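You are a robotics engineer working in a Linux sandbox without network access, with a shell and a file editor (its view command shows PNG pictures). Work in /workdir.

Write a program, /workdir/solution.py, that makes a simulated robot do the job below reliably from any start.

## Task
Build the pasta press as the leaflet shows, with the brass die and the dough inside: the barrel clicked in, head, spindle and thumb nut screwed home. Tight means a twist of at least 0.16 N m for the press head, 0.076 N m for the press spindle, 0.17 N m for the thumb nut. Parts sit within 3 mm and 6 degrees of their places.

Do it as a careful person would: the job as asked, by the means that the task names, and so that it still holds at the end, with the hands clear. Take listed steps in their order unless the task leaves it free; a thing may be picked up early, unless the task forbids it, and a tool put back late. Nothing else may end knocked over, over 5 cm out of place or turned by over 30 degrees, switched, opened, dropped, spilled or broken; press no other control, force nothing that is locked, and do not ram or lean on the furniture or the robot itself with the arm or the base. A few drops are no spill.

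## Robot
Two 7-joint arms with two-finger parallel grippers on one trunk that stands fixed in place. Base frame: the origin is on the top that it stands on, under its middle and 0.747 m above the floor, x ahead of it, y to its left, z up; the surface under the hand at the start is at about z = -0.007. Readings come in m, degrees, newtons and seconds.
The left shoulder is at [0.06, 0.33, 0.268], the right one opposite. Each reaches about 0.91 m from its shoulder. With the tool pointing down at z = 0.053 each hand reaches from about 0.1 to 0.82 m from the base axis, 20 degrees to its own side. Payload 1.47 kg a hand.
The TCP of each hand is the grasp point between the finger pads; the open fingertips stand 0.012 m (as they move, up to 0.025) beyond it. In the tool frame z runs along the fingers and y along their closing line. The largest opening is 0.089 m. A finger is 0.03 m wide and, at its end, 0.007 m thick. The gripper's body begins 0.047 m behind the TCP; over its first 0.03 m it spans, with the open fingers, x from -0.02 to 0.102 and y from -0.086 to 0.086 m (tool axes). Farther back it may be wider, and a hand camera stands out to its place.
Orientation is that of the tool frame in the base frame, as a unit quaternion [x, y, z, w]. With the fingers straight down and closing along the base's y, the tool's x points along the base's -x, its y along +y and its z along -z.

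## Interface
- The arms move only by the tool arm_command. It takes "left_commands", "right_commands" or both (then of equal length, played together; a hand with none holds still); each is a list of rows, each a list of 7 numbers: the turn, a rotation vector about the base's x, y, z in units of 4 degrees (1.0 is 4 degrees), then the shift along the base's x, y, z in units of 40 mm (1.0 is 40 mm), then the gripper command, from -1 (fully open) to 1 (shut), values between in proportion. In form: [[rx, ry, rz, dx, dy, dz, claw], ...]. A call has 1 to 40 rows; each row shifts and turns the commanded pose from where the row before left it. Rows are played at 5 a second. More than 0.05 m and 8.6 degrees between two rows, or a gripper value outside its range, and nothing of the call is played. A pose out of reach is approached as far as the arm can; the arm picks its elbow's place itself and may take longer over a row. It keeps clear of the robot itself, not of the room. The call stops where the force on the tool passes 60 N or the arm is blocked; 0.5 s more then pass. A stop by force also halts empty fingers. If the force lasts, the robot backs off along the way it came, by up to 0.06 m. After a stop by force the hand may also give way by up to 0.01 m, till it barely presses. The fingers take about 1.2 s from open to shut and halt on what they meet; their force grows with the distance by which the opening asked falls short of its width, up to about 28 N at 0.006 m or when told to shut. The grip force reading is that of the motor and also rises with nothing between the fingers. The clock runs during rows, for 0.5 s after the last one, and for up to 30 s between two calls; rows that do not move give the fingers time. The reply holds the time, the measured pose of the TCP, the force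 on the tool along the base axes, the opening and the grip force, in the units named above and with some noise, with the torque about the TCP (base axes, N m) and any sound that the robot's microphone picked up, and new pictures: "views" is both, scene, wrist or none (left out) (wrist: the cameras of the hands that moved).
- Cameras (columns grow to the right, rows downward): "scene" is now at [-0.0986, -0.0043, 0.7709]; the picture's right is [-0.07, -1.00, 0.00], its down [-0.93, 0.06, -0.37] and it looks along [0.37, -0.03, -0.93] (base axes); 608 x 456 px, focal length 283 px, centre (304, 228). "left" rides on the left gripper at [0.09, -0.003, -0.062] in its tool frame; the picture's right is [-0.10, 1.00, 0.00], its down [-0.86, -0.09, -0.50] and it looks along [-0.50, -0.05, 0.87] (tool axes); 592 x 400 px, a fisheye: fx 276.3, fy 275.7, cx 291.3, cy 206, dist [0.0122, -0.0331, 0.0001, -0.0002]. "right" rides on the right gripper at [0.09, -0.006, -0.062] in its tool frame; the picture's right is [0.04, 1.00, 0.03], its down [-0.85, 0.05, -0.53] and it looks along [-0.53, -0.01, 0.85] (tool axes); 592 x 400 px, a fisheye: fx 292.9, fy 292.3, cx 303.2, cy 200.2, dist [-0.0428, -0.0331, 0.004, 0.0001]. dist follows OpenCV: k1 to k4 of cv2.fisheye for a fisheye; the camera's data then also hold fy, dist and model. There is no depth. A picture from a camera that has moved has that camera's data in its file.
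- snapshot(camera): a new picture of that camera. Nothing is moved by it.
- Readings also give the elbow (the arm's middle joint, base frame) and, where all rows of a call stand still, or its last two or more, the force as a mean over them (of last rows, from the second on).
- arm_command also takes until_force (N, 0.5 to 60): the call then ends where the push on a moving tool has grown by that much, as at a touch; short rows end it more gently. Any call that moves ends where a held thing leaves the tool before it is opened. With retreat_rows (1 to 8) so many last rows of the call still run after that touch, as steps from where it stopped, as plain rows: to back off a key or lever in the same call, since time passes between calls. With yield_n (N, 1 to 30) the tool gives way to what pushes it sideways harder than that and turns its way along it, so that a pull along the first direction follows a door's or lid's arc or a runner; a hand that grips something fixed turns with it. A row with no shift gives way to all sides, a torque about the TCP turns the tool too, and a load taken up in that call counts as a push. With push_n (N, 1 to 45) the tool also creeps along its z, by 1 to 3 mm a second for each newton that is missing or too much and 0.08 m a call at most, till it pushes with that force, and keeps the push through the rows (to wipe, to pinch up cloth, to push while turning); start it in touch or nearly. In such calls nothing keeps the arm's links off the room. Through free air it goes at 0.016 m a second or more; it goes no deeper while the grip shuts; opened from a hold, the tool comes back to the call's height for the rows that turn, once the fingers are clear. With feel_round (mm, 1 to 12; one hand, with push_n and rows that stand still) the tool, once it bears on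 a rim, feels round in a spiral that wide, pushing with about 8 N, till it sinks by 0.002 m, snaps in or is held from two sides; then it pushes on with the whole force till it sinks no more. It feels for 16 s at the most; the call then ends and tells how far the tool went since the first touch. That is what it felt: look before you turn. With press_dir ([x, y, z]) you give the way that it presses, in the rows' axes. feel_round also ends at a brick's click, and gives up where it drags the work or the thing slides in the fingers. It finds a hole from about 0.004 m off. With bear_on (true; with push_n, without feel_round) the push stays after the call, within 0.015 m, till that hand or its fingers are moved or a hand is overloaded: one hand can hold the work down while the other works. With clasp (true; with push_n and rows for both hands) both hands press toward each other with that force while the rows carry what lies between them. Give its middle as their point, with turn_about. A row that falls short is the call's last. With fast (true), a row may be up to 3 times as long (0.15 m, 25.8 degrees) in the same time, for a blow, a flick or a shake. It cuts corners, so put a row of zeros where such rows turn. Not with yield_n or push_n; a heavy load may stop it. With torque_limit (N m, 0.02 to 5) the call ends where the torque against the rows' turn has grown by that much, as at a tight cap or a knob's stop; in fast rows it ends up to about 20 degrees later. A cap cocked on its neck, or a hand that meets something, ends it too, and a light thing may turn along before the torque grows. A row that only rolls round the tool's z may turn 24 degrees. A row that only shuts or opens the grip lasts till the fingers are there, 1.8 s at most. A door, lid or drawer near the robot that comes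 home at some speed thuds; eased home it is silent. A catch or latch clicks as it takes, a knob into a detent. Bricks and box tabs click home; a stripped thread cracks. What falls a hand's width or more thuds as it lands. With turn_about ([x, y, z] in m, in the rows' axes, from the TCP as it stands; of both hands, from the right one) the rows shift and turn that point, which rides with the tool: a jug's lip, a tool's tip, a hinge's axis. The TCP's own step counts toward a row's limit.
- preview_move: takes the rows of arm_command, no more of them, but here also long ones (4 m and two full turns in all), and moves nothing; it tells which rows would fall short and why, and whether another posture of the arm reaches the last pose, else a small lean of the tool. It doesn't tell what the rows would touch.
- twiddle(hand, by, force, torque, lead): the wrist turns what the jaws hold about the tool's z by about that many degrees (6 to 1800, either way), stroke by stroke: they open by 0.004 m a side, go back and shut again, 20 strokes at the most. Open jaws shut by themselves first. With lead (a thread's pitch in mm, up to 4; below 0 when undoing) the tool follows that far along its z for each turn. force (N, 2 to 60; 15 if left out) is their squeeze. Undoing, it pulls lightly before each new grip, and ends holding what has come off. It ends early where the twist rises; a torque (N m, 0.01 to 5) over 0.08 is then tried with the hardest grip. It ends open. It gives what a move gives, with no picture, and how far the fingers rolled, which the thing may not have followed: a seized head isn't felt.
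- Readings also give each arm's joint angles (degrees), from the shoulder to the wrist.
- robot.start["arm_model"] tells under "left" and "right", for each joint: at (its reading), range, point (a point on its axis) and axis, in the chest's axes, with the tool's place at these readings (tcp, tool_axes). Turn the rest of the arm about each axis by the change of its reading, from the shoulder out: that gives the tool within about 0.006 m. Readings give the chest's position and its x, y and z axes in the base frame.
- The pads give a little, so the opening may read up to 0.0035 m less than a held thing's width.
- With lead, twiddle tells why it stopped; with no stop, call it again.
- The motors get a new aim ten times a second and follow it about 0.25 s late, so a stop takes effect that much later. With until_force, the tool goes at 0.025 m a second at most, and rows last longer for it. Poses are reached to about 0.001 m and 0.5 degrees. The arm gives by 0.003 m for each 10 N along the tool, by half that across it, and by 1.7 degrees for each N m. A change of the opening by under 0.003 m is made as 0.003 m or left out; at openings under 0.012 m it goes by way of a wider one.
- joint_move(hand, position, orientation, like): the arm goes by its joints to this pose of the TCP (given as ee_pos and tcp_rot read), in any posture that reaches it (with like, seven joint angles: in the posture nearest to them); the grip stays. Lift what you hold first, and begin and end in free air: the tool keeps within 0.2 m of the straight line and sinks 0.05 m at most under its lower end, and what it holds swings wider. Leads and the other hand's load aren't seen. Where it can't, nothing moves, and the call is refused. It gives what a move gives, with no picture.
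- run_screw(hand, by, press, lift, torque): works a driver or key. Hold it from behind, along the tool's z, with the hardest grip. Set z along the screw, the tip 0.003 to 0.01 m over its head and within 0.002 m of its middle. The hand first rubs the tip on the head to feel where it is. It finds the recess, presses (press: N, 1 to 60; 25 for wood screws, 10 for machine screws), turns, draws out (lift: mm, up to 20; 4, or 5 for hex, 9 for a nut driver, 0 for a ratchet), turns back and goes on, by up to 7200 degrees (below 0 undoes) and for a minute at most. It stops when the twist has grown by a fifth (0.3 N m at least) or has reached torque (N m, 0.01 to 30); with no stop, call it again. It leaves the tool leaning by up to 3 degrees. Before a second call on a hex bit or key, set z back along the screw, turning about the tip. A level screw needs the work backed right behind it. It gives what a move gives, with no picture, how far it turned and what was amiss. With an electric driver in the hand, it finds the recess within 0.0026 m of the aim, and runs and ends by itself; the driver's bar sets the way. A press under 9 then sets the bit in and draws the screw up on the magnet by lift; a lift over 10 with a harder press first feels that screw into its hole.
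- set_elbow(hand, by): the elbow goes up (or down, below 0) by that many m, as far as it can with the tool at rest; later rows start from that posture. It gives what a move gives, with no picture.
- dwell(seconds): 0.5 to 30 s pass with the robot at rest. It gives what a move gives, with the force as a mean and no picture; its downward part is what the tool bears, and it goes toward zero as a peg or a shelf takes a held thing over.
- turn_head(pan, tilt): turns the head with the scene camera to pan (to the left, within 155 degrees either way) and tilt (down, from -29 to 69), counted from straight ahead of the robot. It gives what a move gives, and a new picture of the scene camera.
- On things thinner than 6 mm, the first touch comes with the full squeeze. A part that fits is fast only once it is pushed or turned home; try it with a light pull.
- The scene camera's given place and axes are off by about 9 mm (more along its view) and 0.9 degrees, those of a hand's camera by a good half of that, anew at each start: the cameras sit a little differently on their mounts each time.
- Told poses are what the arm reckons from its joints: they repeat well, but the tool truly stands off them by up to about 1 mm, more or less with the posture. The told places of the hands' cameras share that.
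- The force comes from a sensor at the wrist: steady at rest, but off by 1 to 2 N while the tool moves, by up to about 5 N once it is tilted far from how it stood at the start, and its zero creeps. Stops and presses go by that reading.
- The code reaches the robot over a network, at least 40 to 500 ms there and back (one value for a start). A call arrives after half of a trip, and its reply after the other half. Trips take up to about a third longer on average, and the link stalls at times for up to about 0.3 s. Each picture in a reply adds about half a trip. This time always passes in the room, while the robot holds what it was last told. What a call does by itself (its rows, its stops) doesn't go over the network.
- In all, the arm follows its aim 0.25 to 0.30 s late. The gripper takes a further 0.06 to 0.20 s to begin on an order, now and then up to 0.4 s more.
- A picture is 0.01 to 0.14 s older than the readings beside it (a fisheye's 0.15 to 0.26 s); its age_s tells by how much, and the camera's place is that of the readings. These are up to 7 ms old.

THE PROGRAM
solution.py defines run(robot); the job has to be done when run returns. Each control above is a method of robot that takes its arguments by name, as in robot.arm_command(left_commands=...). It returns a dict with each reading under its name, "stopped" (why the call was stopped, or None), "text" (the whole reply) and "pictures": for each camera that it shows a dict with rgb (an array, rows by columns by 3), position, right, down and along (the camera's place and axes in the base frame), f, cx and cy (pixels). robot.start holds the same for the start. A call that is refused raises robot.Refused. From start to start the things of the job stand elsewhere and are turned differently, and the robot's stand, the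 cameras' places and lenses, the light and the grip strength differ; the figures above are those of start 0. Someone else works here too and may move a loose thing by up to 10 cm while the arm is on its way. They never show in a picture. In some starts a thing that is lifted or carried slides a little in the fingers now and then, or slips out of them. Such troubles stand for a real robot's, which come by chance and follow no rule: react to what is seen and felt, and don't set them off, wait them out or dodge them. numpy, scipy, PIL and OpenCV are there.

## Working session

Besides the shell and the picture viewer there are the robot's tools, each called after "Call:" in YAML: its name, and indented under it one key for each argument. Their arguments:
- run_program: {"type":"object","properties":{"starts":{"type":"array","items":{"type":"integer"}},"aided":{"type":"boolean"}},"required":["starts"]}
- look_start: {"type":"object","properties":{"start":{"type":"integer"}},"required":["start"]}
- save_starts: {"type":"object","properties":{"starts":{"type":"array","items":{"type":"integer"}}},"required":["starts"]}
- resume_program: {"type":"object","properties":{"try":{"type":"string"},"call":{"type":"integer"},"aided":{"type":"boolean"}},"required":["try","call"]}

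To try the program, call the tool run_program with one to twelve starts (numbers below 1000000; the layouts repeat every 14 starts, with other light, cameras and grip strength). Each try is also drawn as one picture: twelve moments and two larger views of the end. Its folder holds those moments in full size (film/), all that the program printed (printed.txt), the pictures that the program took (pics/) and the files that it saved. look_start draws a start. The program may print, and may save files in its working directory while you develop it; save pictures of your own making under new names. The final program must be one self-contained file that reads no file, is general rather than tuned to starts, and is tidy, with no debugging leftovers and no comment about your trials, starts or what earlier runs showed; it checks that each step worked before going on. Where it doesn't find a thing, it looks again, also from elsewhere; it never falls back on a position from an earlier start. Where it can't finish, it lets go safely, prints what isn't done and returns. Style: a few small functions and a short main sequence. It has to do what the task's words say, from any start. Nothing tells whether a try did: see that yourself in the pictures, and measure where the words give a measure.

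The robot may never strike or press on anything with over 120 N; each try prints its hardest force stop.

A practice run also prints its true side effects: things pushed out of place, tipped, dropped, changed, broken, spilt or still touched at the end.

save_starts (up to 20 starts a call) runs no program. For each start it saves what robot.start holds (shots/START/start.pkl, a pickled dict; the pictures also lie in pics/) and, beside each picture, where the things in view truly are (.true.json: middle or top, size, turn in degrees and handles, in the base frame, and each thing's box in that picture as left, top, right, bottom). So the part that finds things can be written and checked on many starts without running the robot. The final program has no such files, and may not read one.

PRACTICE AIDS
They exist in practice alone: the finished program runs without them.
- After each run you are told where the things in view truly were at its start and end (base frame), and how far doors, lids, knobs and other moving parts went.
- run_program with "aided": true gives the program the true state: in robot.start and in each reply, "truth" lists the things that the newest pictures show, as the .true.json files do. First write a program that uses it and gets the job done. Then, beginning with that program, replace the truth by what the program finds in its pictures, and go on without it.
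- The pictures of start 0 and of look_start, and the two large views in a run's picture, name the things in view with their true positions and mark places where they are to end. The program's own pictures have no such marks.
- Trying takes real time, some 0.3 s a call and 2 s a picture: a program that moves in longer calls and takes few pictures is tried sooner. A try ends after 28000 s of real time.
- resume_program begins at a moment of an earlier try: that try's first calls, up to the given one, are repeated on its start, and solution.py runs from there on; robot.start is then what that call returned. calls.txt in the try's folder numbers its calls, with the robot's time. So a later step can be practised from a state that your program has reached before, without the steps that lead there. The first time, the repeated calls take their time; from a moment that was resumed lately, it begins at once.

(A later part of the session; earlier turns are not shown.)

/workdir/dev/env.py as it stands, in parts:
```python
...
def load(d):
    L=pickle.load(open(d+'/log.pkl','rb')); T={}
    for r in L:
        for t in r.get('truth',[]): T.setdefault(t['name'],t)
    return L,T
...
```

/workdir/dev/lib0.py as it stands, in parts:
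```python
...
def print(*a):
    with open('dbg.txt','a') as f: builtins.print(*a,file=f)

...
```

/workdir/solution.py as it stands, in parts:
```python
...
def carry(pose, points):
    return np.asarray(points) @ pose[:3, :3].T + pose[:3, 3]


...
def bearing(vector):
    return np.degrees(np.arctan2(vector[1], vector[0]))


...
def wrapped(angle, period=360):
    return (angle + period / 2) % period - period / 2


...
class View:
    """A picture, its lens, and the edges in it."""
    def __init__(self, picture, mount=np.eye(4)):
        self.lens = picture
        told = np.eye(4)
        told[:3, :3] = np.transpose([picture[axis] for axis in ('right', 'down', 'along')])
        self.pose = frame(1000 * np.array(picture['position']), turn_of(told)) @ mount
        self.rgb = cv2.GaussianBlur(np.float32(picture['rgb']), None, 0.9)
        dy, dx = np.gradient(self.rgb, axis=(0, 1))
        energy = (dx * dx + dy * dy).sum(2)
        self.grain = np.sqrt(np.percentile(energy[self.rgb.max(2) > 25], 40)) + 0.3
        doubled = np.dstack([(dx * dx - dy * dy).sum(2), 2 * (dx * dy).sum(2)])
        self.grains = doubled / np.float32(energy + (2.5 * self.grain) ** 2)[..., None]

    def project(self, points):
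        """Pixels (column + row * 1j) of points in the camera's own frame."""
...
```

View /workdir/tmp/end055.png

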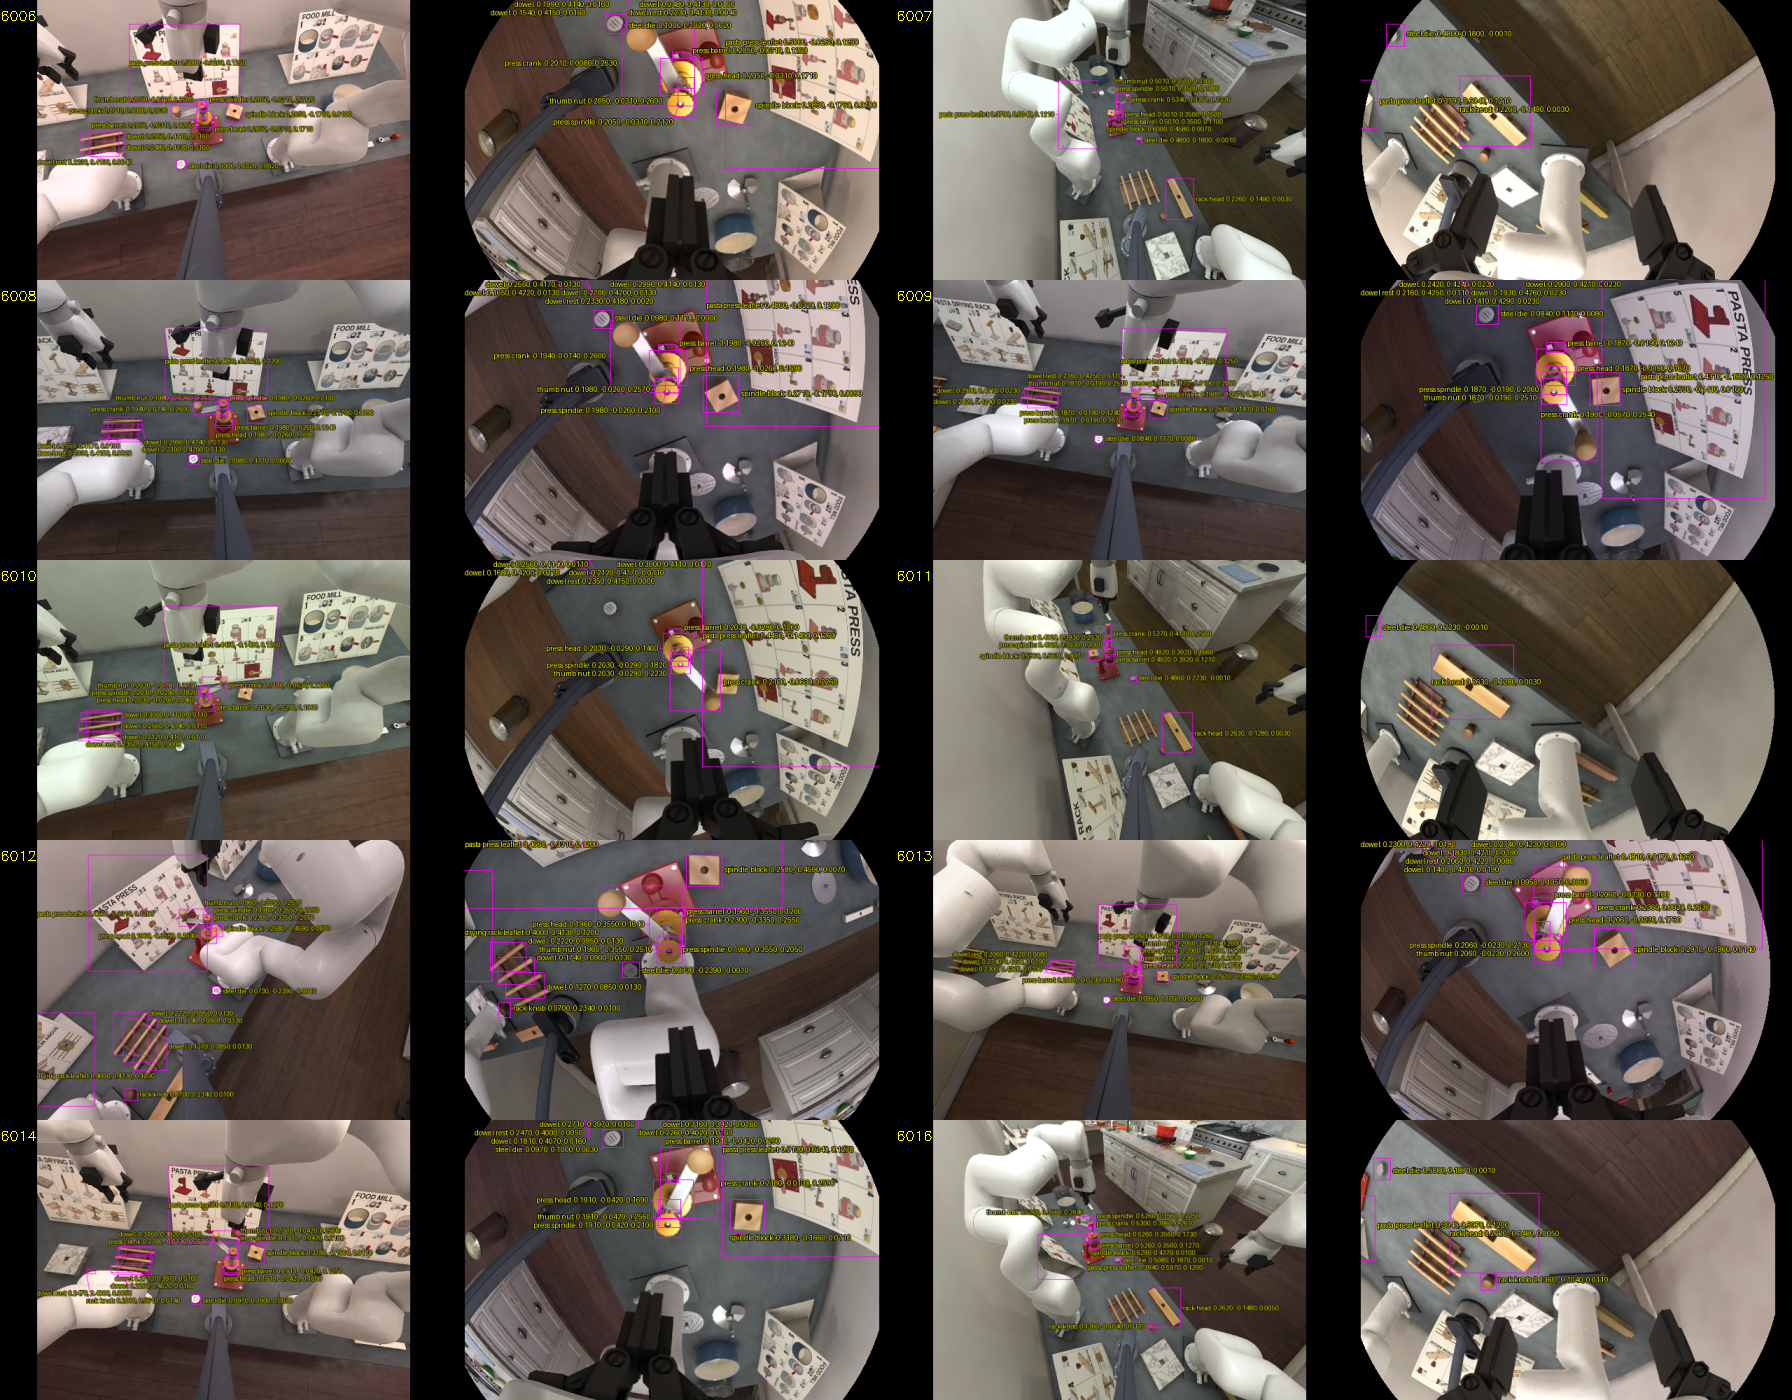

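View /workdir/runs/055_start6014/film.png

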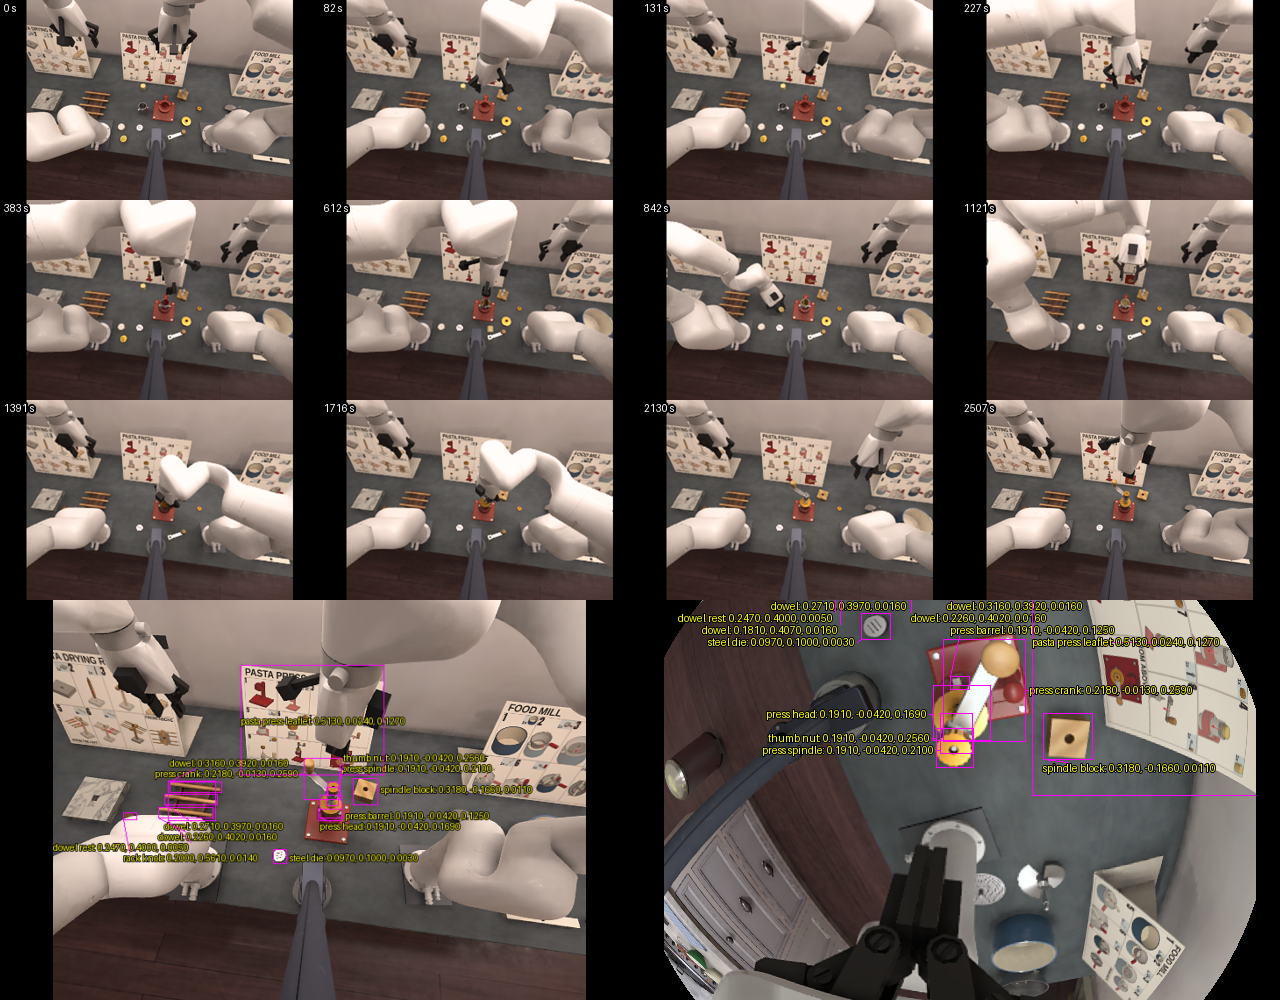

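Call:
run_program:
  starts: [6015,6017,6018,6019,6020,6021,6022,6023,6024,6025]

```text
start 6015: the program ran to its end; ended at 1796 s after 683 calls; force stops 0; side effects: none; picture: runs/056_start6015/film.png
truly, at the start (base frame, m): brass die middle [0.06, 0.193, 0.005], turned -76.0 degrees; pasta dough middle [0.227, 0.108, 0.014], turned -94.0 degrees; press piston middle [0.167, 0.13, 0.007], turned -127.0 degrees; press crank middle [0.117, -0.186, 0.02], turned -92.0 degrees; press barrel middle [0.101, 0.028, 0.04], turned -78.0 degrees; press head middle [0.092, -0.071, 0.011], turned -77.0 degrees; press spindle middle [0.256, -0.161, 0.053], turned -64.0 degrees; thumb nut middle [0.171, -0.273, 0.004], turned -81.0 degrees; pasta press leaflet middle [0.454, -0.008, 0.139], turned -86.0 degrees; dowel middle [0.281, 0.433, 0.018], turned 180.0 degrees; spindle block middle [0.256, -0.161, 0.013], turned -64.0 degrees; dowel middle [0.236, 0.433, 0.018], turned 180.0 degrees; dowel middle [0.192, 0.433, 0.018], turned 180.0 degrees; dowel rest middle [0.213, 0.433, 0.007], turned -90.0 degrees; dowel middle [0.147, 0.433, 0.018], turned 180.0 degrees
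truly, at the end (base frame, m): press piston middle [0.206, -0.012, 0.147], turned -178.0 degrees; press crank middle [0.2, -0.05, 0.257], turned -99.0 degrees; press barrel middle [0.206, -0.012, 0.125], turned -90.0 degrees; press head middle [0.206, -0.012, 0.168], turned 113.0 degrees; press spindle middle [0.206, -0.012, 0.208], turned 83.0 degrees; thumb nut middle [0.206, -0.012, 0.254], turned -103.0 degrees; dowel middle [0.281, 0.433, 0.018], turned 180.0 degrees; dowel middle [0.236, 0.433, 0.018], turned 180.0 degrees; dowel middle [0.192, 0.433, 0.018], turned 180.0 degrees; dowel rest middle [0.213, 0.433, 0.007], turned -90.0 degrees; dowel middle [0.147, 0.433, 0.018], turned 180.0 degrees; pasta press leaflet middle [0.454, -0.008, 0.139], turned -86.0 degrees; spindle block middle [0.256, -0.161, 0.013], turned -64.0 degrees; steel die middle [0.097, 0.119, 0.005], turned -70.0 degrees
The pasta press is built.

start 6017: the program ran to its end; ended at 1771 s after 722 calls; force stops 0; side effects: none; picture: runs/056_start6017/film.png
truly, at the start (base frame, m): brass die middle [0.023, 0.209, 0.003], turned -121.0 degrees; pasta dough middle [0.206, 0.1, 0.012], turned -114.0 degrees; press piston middle [0.256, 0.238, 0.005], turned -71.0 degrees; press crank middle [0.071, -0.135, 0.018], turned -88.0 degrees; press barrel middle [0.322, 0.034, 0.038], turned -24.0 degrees; press head middle [0.135, -0.008, 0.009], turned -85.0 degrees; press spindle middle [0.185, -0.147, 0.05], turned -62.0 degrees; thumb nut middle [0.326, -0.18, 0.003], turned -111.0 degrees; pasta press leaflet middle [0.476, 0.081, 0.125], turned -88.0 degrees; dowel middle [0.259, 0.445, 0.017], turned -177.0 degrees; dowel middle [0.213, 0.442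, 0.017], turned -177.0 degrees; dowel middle [0.165, 0.44, 0.017], turned 3.0 degrees; dowel rest middle [0.189, 0.441, 0.006], turned -87.0 degrees; dowel middle [0.121, 0.437, 0.017], turned -177.0 degrees
truly, at the end (base frame, m): press piston middle [0.207, -0.004, 0.143], turned -71.0 degrees; press crank middle [0.225, 0.029, 0.249], turned 61.0 degrees; press barrel middle [0.207, -0.004, 0.12], turned -87.0 degrees; press head middle [0.207, -0.004, 0.163], turned 45.0 degrees; press spindle middle [0.207, -0.004, 0.202], turned 63.0 degrees; thumb nut middle [0.207, -0.004, 0.246], turned -75.0 degrees; dowel middle [0.259, 0.445, 0.017], turned -177.0 degrees; dowel middle [0.213, 0.442, 0.017], turned -177.0 degrees; dowel middle [0.165, 0.44, 0.017], turned 3.0 degrees; pasta press leaflet middle [0.476, 0.081, 0.125], turned -88.0 degrees; dowel rest middle [0.189, 0.441, 0.006], turned -87.0 degrees; dowel middle [0.121, 0.437, 0.017], turned -177.0 degrees; spindle block middle [0.185, -0.147, 0.011], turned -62.0 degrees; steel die middle [0.091, 0.12, 0.003], turned -67.0 degrees
crank: it has to be set down and taken anew
The pasta press is built.

start 6018: the program ran to its end; ended at 1755 s after 683 calls; force stops 0; side effects: none; picture: runs/056_start6018/film.png
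truly, at the start (base frame, m): brass die middle [0.397, 0.121, 0.0], turned 34.0 degrees; pasta dough middle [0.317, 0.375, 0.009], turned 63.0 degrees; press piston middle [0.348, 0.309, 0.002], turned 27.0 degrees; press crank middle [0.636, 0.44, 0.015], turned 22.0 degrees; press barrel middle [0.51, 0.279, 0.036], turned 68.0 degrees; press head middle [0.554, 0.487, 0.006], turned 30.0 degrees; press spindle middle [0.515, 0.562, 0.048], turned 48.0 degrees; thumb nut middle [0.467, 0.52, -0.001], turned 53.0 degrees; pasta press leaflet middle [0.344, 0.629, 0.128], turned 41.0 degrees; steel die middle [0.438, 0.218, 0.0], turned 67.0 degrees; spindle block middle [0.515, 0.562, 0.008], turned 48.0 degrees
truly, at the end (base frame, m): press crank middle [0.484, 0.374, 0.253], turned -20.0 degrees; press barrel middle [0.447, 0.387, 0.12], turned 47.0 degrees; press head middle [0.447, 0.387, 0.164], turned -164.0 degrees; press spindle middle [0.447, 0.387, 0.204], turned 72.0 degrees; thumb nut middle [0.448, 0.387, 0.25], turned -104.0 degrees; rack head middle [0.208, -0.129, 0.003], turned 137.0 degrees; pasta press leaflet middle [0.344, 0.629, 0.128], turned 41.0 degrees; spindle block middle [0.515, 0.562, 0.008], turned 48.0 degrees; steel die middle [0.438, 0.218, 0.0], turned 67.0 degrees
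dough: it is not where it was
The pasta press is built.

start 6019: the program ran to its end; ended at 1867 s after 716 calls; force stops 0; side effects: none; picture: runs/056_start6019/film.png
truly, at the start (base frame, m): brass die middle [0.177, -0.073, -0.001], turned -77.0 degrees; pasta dough middle [0.258, -0.152, 0.008], turned -80.0 degrees; press piston middle [0.091, -0.159, 0.001], turned -66.0 degrees; press crank middle [0.054, -0.484, 0.014], turned -89.0 degrees; press barrel middle [0.227, -0.243, 0.034], turned -55.0 degrees; press head middle [0.187, -0.507, 0.005], turned -62.0 degrees; press spindle middle [0.285, -0.456, 0.047], turned -107.0 degrees; thumb nut middle [0.156, -0.607, -0.001], turned -75.0 degrees; dowel middle [0.225, 0.094, 0.012], turned 6.0 degrees; sieve disk middle [0.182, -0.81, 0.002], turned -84.0 degrees; dowel middle [0.182, 0.09, 0.012], turned 6.0 degrees; dowel rest middle [0.162, 0.088, 0.001], turned -84.0 degrees; dowel middle [0.14, 0.085, 0.012], turned 6.0 degrees; mill paddle middle [0.319, -0.781, 0.04], turned -54.0 degrees; cross bar middle [0.084, -0.981, 0.0], turned 6.0 degrees; pasta press leaflet middle [0.485, -0.391, 0.135], turned -73.0 degrees
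truly, at the end (base frame, m): brass die middle [0.204, -0.356, 0.087], turned 165.0 degrees; pasta dough middle [0.204, -0.355, 0.112], turned 141.0 degrees; press piston middle [0.204, -0.356, 0.14], turned -123.0 degrees; press crank middle [0.239, -0.341, 0.249], turned 21.0 degrees; press barrel middle [0.204, -0.355, 0.118], turned -83.0 degrees; press head middle [0.204, -0.355, 0.161], turned -105.0 degrees; press spindle middle [0.204, -0.355, 0.2], turned -67.0 degrees; thumb nut middle [0.204, -0.355, 0.246], turned -58.0 degrees; drying rack leaflet middle [0.413, 0.411, 0.135], turned -84.0 degrees; dowel middle [0.225, 0.094, 0.012], turned 6.0 degrees; rack knob middle [0.081, 0.235, 0.008], turned -84.0 degrees; spindle block middle [0.285, -0.456, 0.007], turned -107.0 degrees; pasta press leaflet middle [0.485, -0.391, 0.135], turned -73.0 degrees; dowel middle [0.182, 0.09, 0.012], turned 6.0 degrees; steel die middle [0.081, -0.238, -0.001], turned -64.0 degrees
dough: it slipped out of the fingers
piston: it is not where it was
The pasta press is built.

start 6020: the program ran to its end; ended at 1747 s after 681 calls; force stops 0; side effects: none; picture: runs/056_start6020/film.png
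truly, at the start (base frame, m): brass die middle [0.109, 0.191, 0.002], turned -119.0 degrees; pasta dough middle [0.329, 0.203, 0.011], turned -66.0 degrees; press piston middle [0.27, 0.114, 0.004], turned -62.0 degrees; press crank middle [0.053, -0.2, 0.017], turned -90.0 degrees; press barrel middle [0.322, 0.007, 0.039], turned -89.0 degrees; press head middle [0.159, -0.15, 0.008], turned -77.0 degrees; press spindle middle [0.285, -0.176, 0.052], turned -122.0 degrees; thumb nut middle [0.187, -0.299, 0.001], turned -53.0 degrees; pasta press leaflet middle [0.5, -0.026, 0.125], turned -97.0 degrees; spindle block middle [0.285, -0.176, 0.01], turned -122.0 degrees
truly, at the end (base frame, m): press piston middle [0.205, -0.032, 0.149], turned -88.0 degrees; press crank middle [0.211, -0.071, 0.263], turned -83.0 degrees; press barrel middle [0.205, -0.031, 0.126], turned -91.0 degrees; press head middle [0.205, -0.031, 0.171], turned -128.0 degrees; press spindle middle [0.205, -0.031, 0.212], turned 10.0 degrees; thumb nut middle [0.205, -0.031, 0.26], turned -76.0 degrees; dowel middle [0.295, 0.411, 0.016], turned 178.0 degrees; dowel middle [0.248, 0.413, 0.016], turned 178.0 degrees; dowel middle [0.199, 0.414, 0.016], turned -2.0 degrees; dowel rest middle [0.224, 0.413, 0.004], turned -92.0 degrees; dowel middle [0.154, 0.415, 0.016], turned 178.0 degrees; spindle block middle [0.285, -0.176, 0.01], turned -122.0 degrees; rack knob middle [0.163, 0.57, 0.012], turned -92.0 degrees; pasta press leaflet middle [0.5, -0.026, 0.125], turned -97.0 degrees; steel die middle [0.1, 0.102, 0.002], turned -72.0 degrees
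The pasta press is built.

start 6021: the program ran to its end; ended at 1743 s after 669 calls; force stops 0; side effects: none; picture: runs/056_start6021/film.png
truly, at the start (base frame, m): brass die middle [0.426, 0.126, -0.001], turned 68.0 degrees; pasta dough middle [0.296, 0.342, 0.008], turned 45.0 degrees; press piston middle [0.431, 0.247, 0.001], turned 20.0 degrees; press crank middle [0.71, 0.399, 0.013], turned 25.0 degrees; press barrel middle [0.404, 0.327, 0.032], turned 70.0 degrees; press head middle [0.638, 0.262, 0.005], turned 68.0 degrees; press spindle middle [0.6, 0.458, 0.044], turned 17.0 degrees; thumb nut middle [0.511, 0.496, -0.001], turned 38.0 degrees; pasta press leaflet middle [0.379, 0.604, 0.121], turned 42.0 degrees; steel die middle [0.48, 0.18, -0.001], turned 63.0 degrees; rack head middle [0.226, -0.149, 0.003], turned 133.0 degrees; spindle block middle [0.6, 0.458, 0.007], turned 17.0 degrees
truly, at the end (base frame, m): press crank middle [0.533, 0.333, 0.233], turned -28.0 degrees; press barrel middle [0.501, 0.35, 0.11], turned 42.0 degrees; press head middle [0.501, 0.35, 0.15], turned -98.0 degrees; press spindle middle [0.501, 0.35, 0.188], turned 64.0 degrees; thumb nut middle [0.501, 0.35, 0.23], turned 47.0 degrees; rack head middle [0.226, -0.149, 0.003], turned 133.0 degrees; spindle block middle [0.6, 0.458, 0.007], turned 17.0 degrees; pasta press leaflet middle [0.379, 0.604, 0.121], turned 42.0 degrees; steel die middle [0.48, 0.18, -0.001], turned 63.0 degrees
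barrel: it is not where it was
The pasta press is built.

start 6022: the program ran to its end; ended at 1782 s after 682 calls; force stops 0; side effects: none; picture: runs/056_start6022/film.png
truly, at the start (base frame, m): brass die middle [0.084, 0.201, 0.0], turned -66.0 degrees; pasta dough middle [0.272, 0.149, 0.01], turned -81.0 degrees; press piston middle [0.2, 0.201, 0.002], turned -96.0 degrees; press crank middle [0.057, -0.145, 0.016], turned -97.0 degrees; press barrel middle [0.24, 0.072, 0.037], turned -75.0 degrees; press head middle [0.14, -0.166, 0.007], turned -97.0 degrees; press spindle middle [0.271, -0.179, 0.05], turned -83.0 degrees; thumb nut middle [0.13, -0.268, 0.0], turned -107.0 degrees; pasta press leaflet middle [0.486, -0.022, 0.12], turned -101.0 degrees; spindle block middle [0.271, -0.179, 0.009], turned -83.0 degrees; dowel middle [0.299, 0.414, 0.013], turned -4.0 degrees; dowel middle [0.255, 0.417, 0.013], turned -4.0 degrees; dowel middle [0.21, 0.42, 0.013], turned -4.0 degrees; dowel rest middle [0.233, 0.418, 0.002], turned -94.0 degrees; dowel middle [0.165, 0.422, 0.013], turned -4.0 degrees
truly, at the end (base frame, m): press piston middle [0.198, -0.026, 0.146], turned -119.0 degrees; press crank middle [0.195, 0.014, 0.26], turned 94.0 degrees; press barrel middle [0.198, -0.026, 0.124], turned 87.0 degrees; press head middle [0.198, -0.026, 0.169], turned 117.0 degrees; press spindle middle [0.198, -0.026, 0.21], turned 6.0 degrees; thumb nut middle [0.198, -0.026, 0.257], turned -100.0 degrees; dowel middle [0.299, 0.414, 0.013], turned -4.0 degrees; dowel middle [0.255, 0.417, 0.013], turned -4.0 degrees; dowel middle [0.21, 0.42, 0.013], turned -4.0 degrees; dowel rest middle [0.233, 0.418, 0.002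], turned -94.0 degrees; dowel middle [0.165, 0.422, 0.013], turned -4.0 degrees; spindle block middle [0.271, -0.179, 0.009], turned -83.0 degrees; pasta press leaflet middle [0.486, -0.022, 0.12], turned -101.0 degrees; rack knob middle [0.179, 0.577, 0.01], turned -94.0 degrees; steel die middle [0.098, 0.111, 0.0], turned -74.0 degrees
The pasta press is built.

start 6023: the program ran to its end; ended at 1917 s after 758 calls; force stops 0; side effects: none; picture: runs/056_start6023/film.png
truly, at the start (base frame, m): brass die middle [0.112, 0.221, 0.008], turned -66.0 degrees; pasta dough middle [0.348, 0.178, 0.017], turned -124.0 degrees; press piston middle [0.188, 0.217, 0.01], turned -115.0 degrees; press crank middle [0.049, -0.202, 0.022], turned -73.0 degrees; press barrel middle [0.213, 0.089, 0.042], turned -38.0 degrees; press head middle [0.144, -0.17, 0.014], turned -82.0 degrees; press spindle middle [0.253, -0.141, 0.055], turned -105.0 degrees; thumb nut middle [0.225, -0.271, 0.007], turned -66.0 degrees; pasta press leaflet middle [0.431, -0.152, 0.125], turned -88.0 degrees; dowel middle [0.29, 0.421, 0.023], turned 177.0 degrees; dowel middle [0.242, 0.424, 0.023], turned 177.0 degrees; dowel middle [0.193, 0.426, 0.023], turned 177.0 degrees; dowel rest middle [0.216, 0.425, 0.011], turned -93.0 degrees; dowel middle [0.141, 0.429, 0.023], turned -3.0 degrees; mill paddle middle [0.233, -0.457, 0.045], turned -63.0 degrees; spindle block middle [0.253, -0.141, 0.016], turned -105.0 degrees
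truly, at the end (base frame, m): press piston middle [0.186, -0.02, 0.146], turned -133.0 degrees; press crank middle [0.19, -0.057, 0.254], turned -85.0 degrees; press barrel middle [0.187, -0.019, 0.124], turned -93.0 degrees; press head middle [0.187, -0.019, 0.167], turned -86.0 degrees; press spindle middle [0.187, -0.019, 0.206], turned -173.0 degrees; thumb nut middle [0.187, -0.019, 0.251], turned 98.0 degrees; dowel middle [0.29, 0.421, 0.023], turned 177.0 degrees; dowel middle [0.242, 0.424, 0.023], turned 177.0 degrees; dowel middle [0.193, 0.426, 0.023], turned 177.0 degrees; dowel rest middle [0.216, 0.425, 0.011], turned -93.0 degrees; dowel middle [0.141, 0.429, 0.023], turned -3.0 degrees; spindle block middle [0.253, -0.141, 0.016], turned -105.0 degrees; pasta press leaflet middle [0.431, -0.152, 0.125], turned -88.0 degrees; steel die middle [0.084, 0.117, 0.008], turned -73.0 degrees; rack knob middle [0.159, 0.583, 0.019], turned -93.0 degrees
piston: it is not where it was
The pasta press is built.

start 6024: the program ran to its end; ended at 1897 s after 763 calls; force stops 0; side effects: none; picture: runs/056_start6024/film.png
truly, at the start (base frame, m): brass die middle [0.231, 0.067, -0.002], turned -105.0 degrees; pasta dough middle [0.312, 0.098, 0.006], turned -121.0 degrees; press piston middle [0.187, 0.231, -0.001], turned -68.0 degrees; press crank middle [0.075, -0.216, 0.011], turned -62.0 degrees; press barrel middle [0.118, 0.014, 0.03], turned -71.0 degrees; press head middle [0.17, -0.175, 0.003], turned -121.0 degrees; press spindle middle [0.263, -0.205, 0.041], turned -119.0 degrees; thumb nut middle [0.078, -0.135, -0.003], turned -117.0 degrees; pasta press leaflet middle [0.445, -0.149, 0.126], turned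 -97.0 degrees; spindle block middle [0.263, -0.205, 0.005], turned -119.0 degrees; dowel middle [0.301, 0.411, 0.011], turned -4.0 degrees; dowel middle [0.257, 0.414, 0.011], turned -4.0 degrees; dowel middle [0.213, 0.417, 0.011], turned -4.0 degrees; dowel rest middle [0.236, 0.415, 0.0], turned -94.0 degrees
truly, at the end (base frame, m): press piston middle [0.202, -0.029, 0.127], turned -99.0 degrees; press crank middle [0.175, -0.051, 0.226], turned -142.0 degrees; press barrel middle [0.203, -0.029, 0.106], turned -93.0 degrees; press head middle [0.203, -0.029, 0.146], turned 139.0 degrees; press spindle middle [0.203, -0.029, 0.182], turned 129.0 degrees; thumb nut middle [0.203, -0.029, 0.223], turned -80.0 degrees; dowel middle [0.301, 0.411, 0.011], turned -4.0 degrees; dowel middle [0.257, 0.414, 0.011], turned -4.0 degrees; dowel middle [0.213, 0.417, 0.011], turned -4.0 degrees; dowel rest middle [0.236, 0.415, 0.0], turned -94.0 degrees; dowel middle [0.169, 0.419, 0.011], turned -4.0 degrees; pasta press leaflet middle [0.445, -0.149, 0.126], turned -97.0 degrees; rack knob middle [0.181, 0.574, 0.008], turned -94.0 degrees
dough: it slipped out of the fingers
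The pasta press is built.

start 6025: the program ran to its end; ended at 1675 s after 613 calls; force stops 0; side effects: none; picture: runs/056_start6025/film.png
truly, at the start (base frame, m): brass die middle [0.465, 0.124, -0.001], turned 56.0 degrees; pasta dough middle [0.229, 0.347, 0.008], turned 25.0 degrees; press piston middle [0.334, 0.263, 0.001], turned 33.0 degrees; press crank middle [0.624, 0.312, 0.014], turned 82.0 degrees; press barrel middle [0.369, 0.428, 0.035], turned 64.0 degrees; press head middle [0.593, 0.473, 0.005], turned 47.0 degrees; press spindle middle [0.556, 0.563, 0.048], turned 40.0 degrees; thumb nut middle [0.64, 0.589, -0.002], turned 52.0 degrees; pasta press leaflet middle [0.294, 0.642, 0.127], turned 47.0 degrees; steel die middle [0.486, 0.223, -0.001], turned 68.0 degrees
truly, at the end (base frame, m): press crank middle [0.526, 0.413, 0.256], turned 30.0 degrees; press barrel middle [0.492, 0.392, 0.121], turned 48.0 degrees; press head middle [0.492, 0.392, 0.166], turned -20.0 degrees; press spindle middle [0.492, 0.393, 0.206], turned 122.0 degrees; thumb nut middle [0.492, 0.393, 0.253], turned -9.0 degrees; rack head middle [0.263, -0.128, 0.003], turned 138.0 degrees; spindle block middle [0.556, 0.563, 0.007], turned 40.0 degrees; steel die middle [0.486, 0.223, -0.001], turned 68.0 degrees
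The pasta press is built.
```

```bash
cd /workdir && ls runs/056_start6024/pics | head -4; python - <<'E'
import glob,json,cv2,numpy as np
exec(open('solution.py').read())
ring={6015:(206,-12,125),6017:(207,-4,120),6018:(447,387,120),6019:(204,-355,118),6020:(205,-31,126),6021:(501,350,110),6022:(198,-26,124),6023:(187,-19,124),6024:(203,-29,106),6025:(492,392,121)}
rows=[]
for s,(x,y,z) in ring.items():
    C=[]
    for f in sorted(glob.glob(f'runs/056_start{s}/pics/*.png')):
        if 'scene' in f: continue
        j=json.load(open(f[:-4]+'.json')); p=1000*np.array(j['position'])
        if abs(p[2]-406)<8 and abs(np.hypot(p[0]-x,p[1]-y)-90)<7: C.append((f,j,p))
    last=C[-1]
    groups={}
    for f,j,p in C:
        side='left' if 'left' in f else 'right'; sh=np.array([60,330 if side=='left' else -330])
        if abs(wrapped(bearing(p[:2]-(x,y))-bearing(np.array([x,y])-sh)))<12: groups.setdefault(side,[]).append((f,j))
    G=max(groups.values(),key=len)[:5]; ims=[]
    for f,j in G:
        im=cv2.imread(f); v=View({**j,'rgb':im}); c=v.project(carry(inv(v.pose),[(x,y,z+43)]))[0]
        ims.append(cv2.resize(cv2.getRectSubPix(im,(64,64),(c.real,c.imag)),(150,150),interpolation=cv2.INTER_CUBIC))
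    ims=(ims+[np.zeros((150,150,3),np.uint8)]*4)[:4]; r=np.hstack(ims+[np.zeros((150,12,3),np.uint8)]); cv2.putText(r,str(s),(2,14),0,.5,(0,255,0),2); rows.append(r)
cv2.imwrite('tmp/peer056.png',np.vstack([np.hstack(rows[i:i+2]) for i in range(0,10,2)]))
E
md5sum solution.py runs/056_start6025/solution.py
```

```text
000_left.json
000_left.png
000_right.json
000_right.png
c4fabd365fb71e1bb756b02dc6e18a36  solution.py
c4fabd365fb71e1bb756b02dc6e18a36  runs/056_start6025/solution.py
```

View /workdir/tmp/peer056.png

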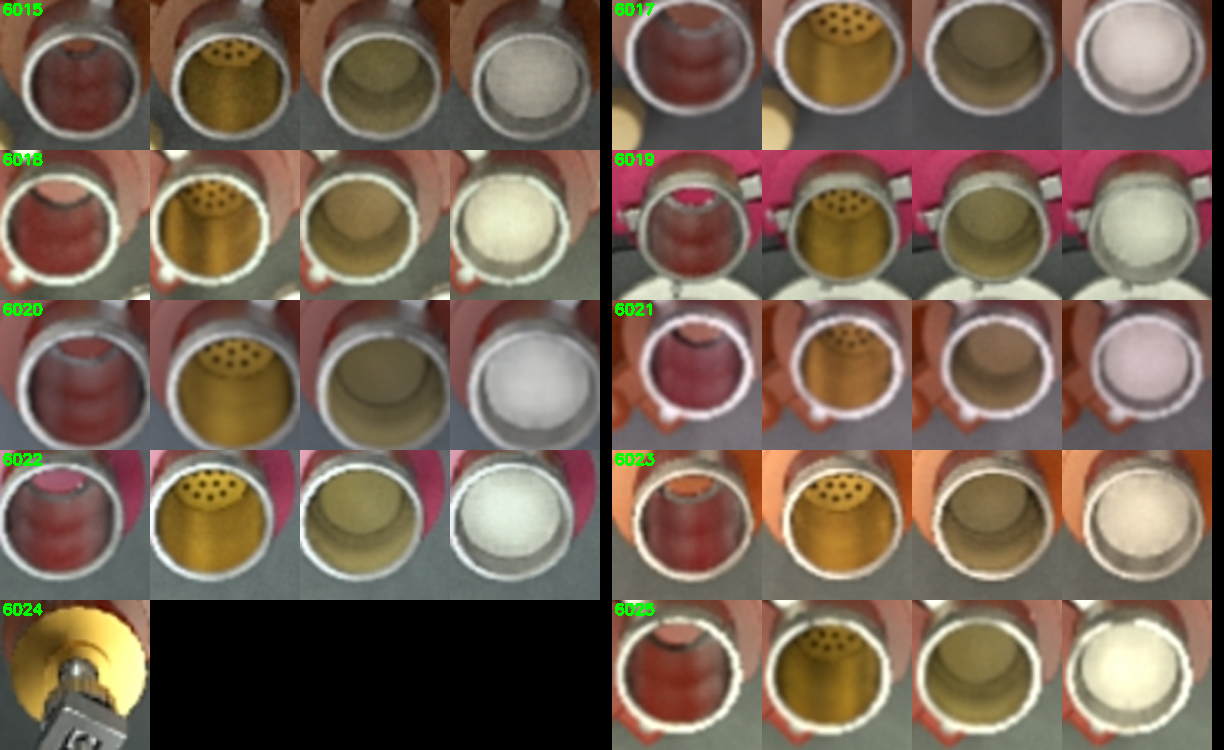

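```bash
cd /workdir && python - <<'E'
import glob,json,cv2,numpy as np
exec(open('solution.py').read())
x,y,z=203,-29,106; ims=[]
for f in sorted(glob.glob('runs/056_start6024/pics/*left.png')):
    j=json.load(open(f[:-4]+'.json')); p=1000*np.array(j['position'])
    if abs(p[2]-406)<15 and abs(np.hypot(p[0]-x,p[1]-y)-90)<15 and abs(wrapped(bearing(p[:2]-(x,y))-bearing((x-60,y-330))))<15:
        im=cv2.imread(f); v=View({**j,'rgb':im}); c=v.project(carry(inv(v.pose),[(x,y,z+40)]))[0]
        ims.append(cv2.resize(cv2.getRectSubPix(im,(64,64),(c.real,c.imag)),(180,180),interpolation=cv2.INTER_CUBIC))
print(len(ims)); cv2.imwrite('tmp/peer6024.png',np.hstack(ims))
E
```

```text
4
```

View /workdir/tmp/peer6024.png

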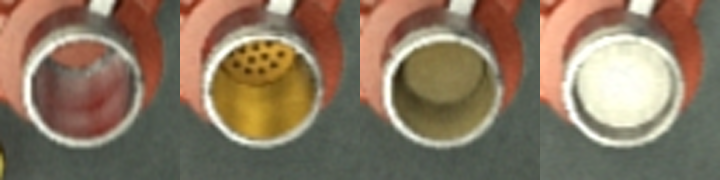

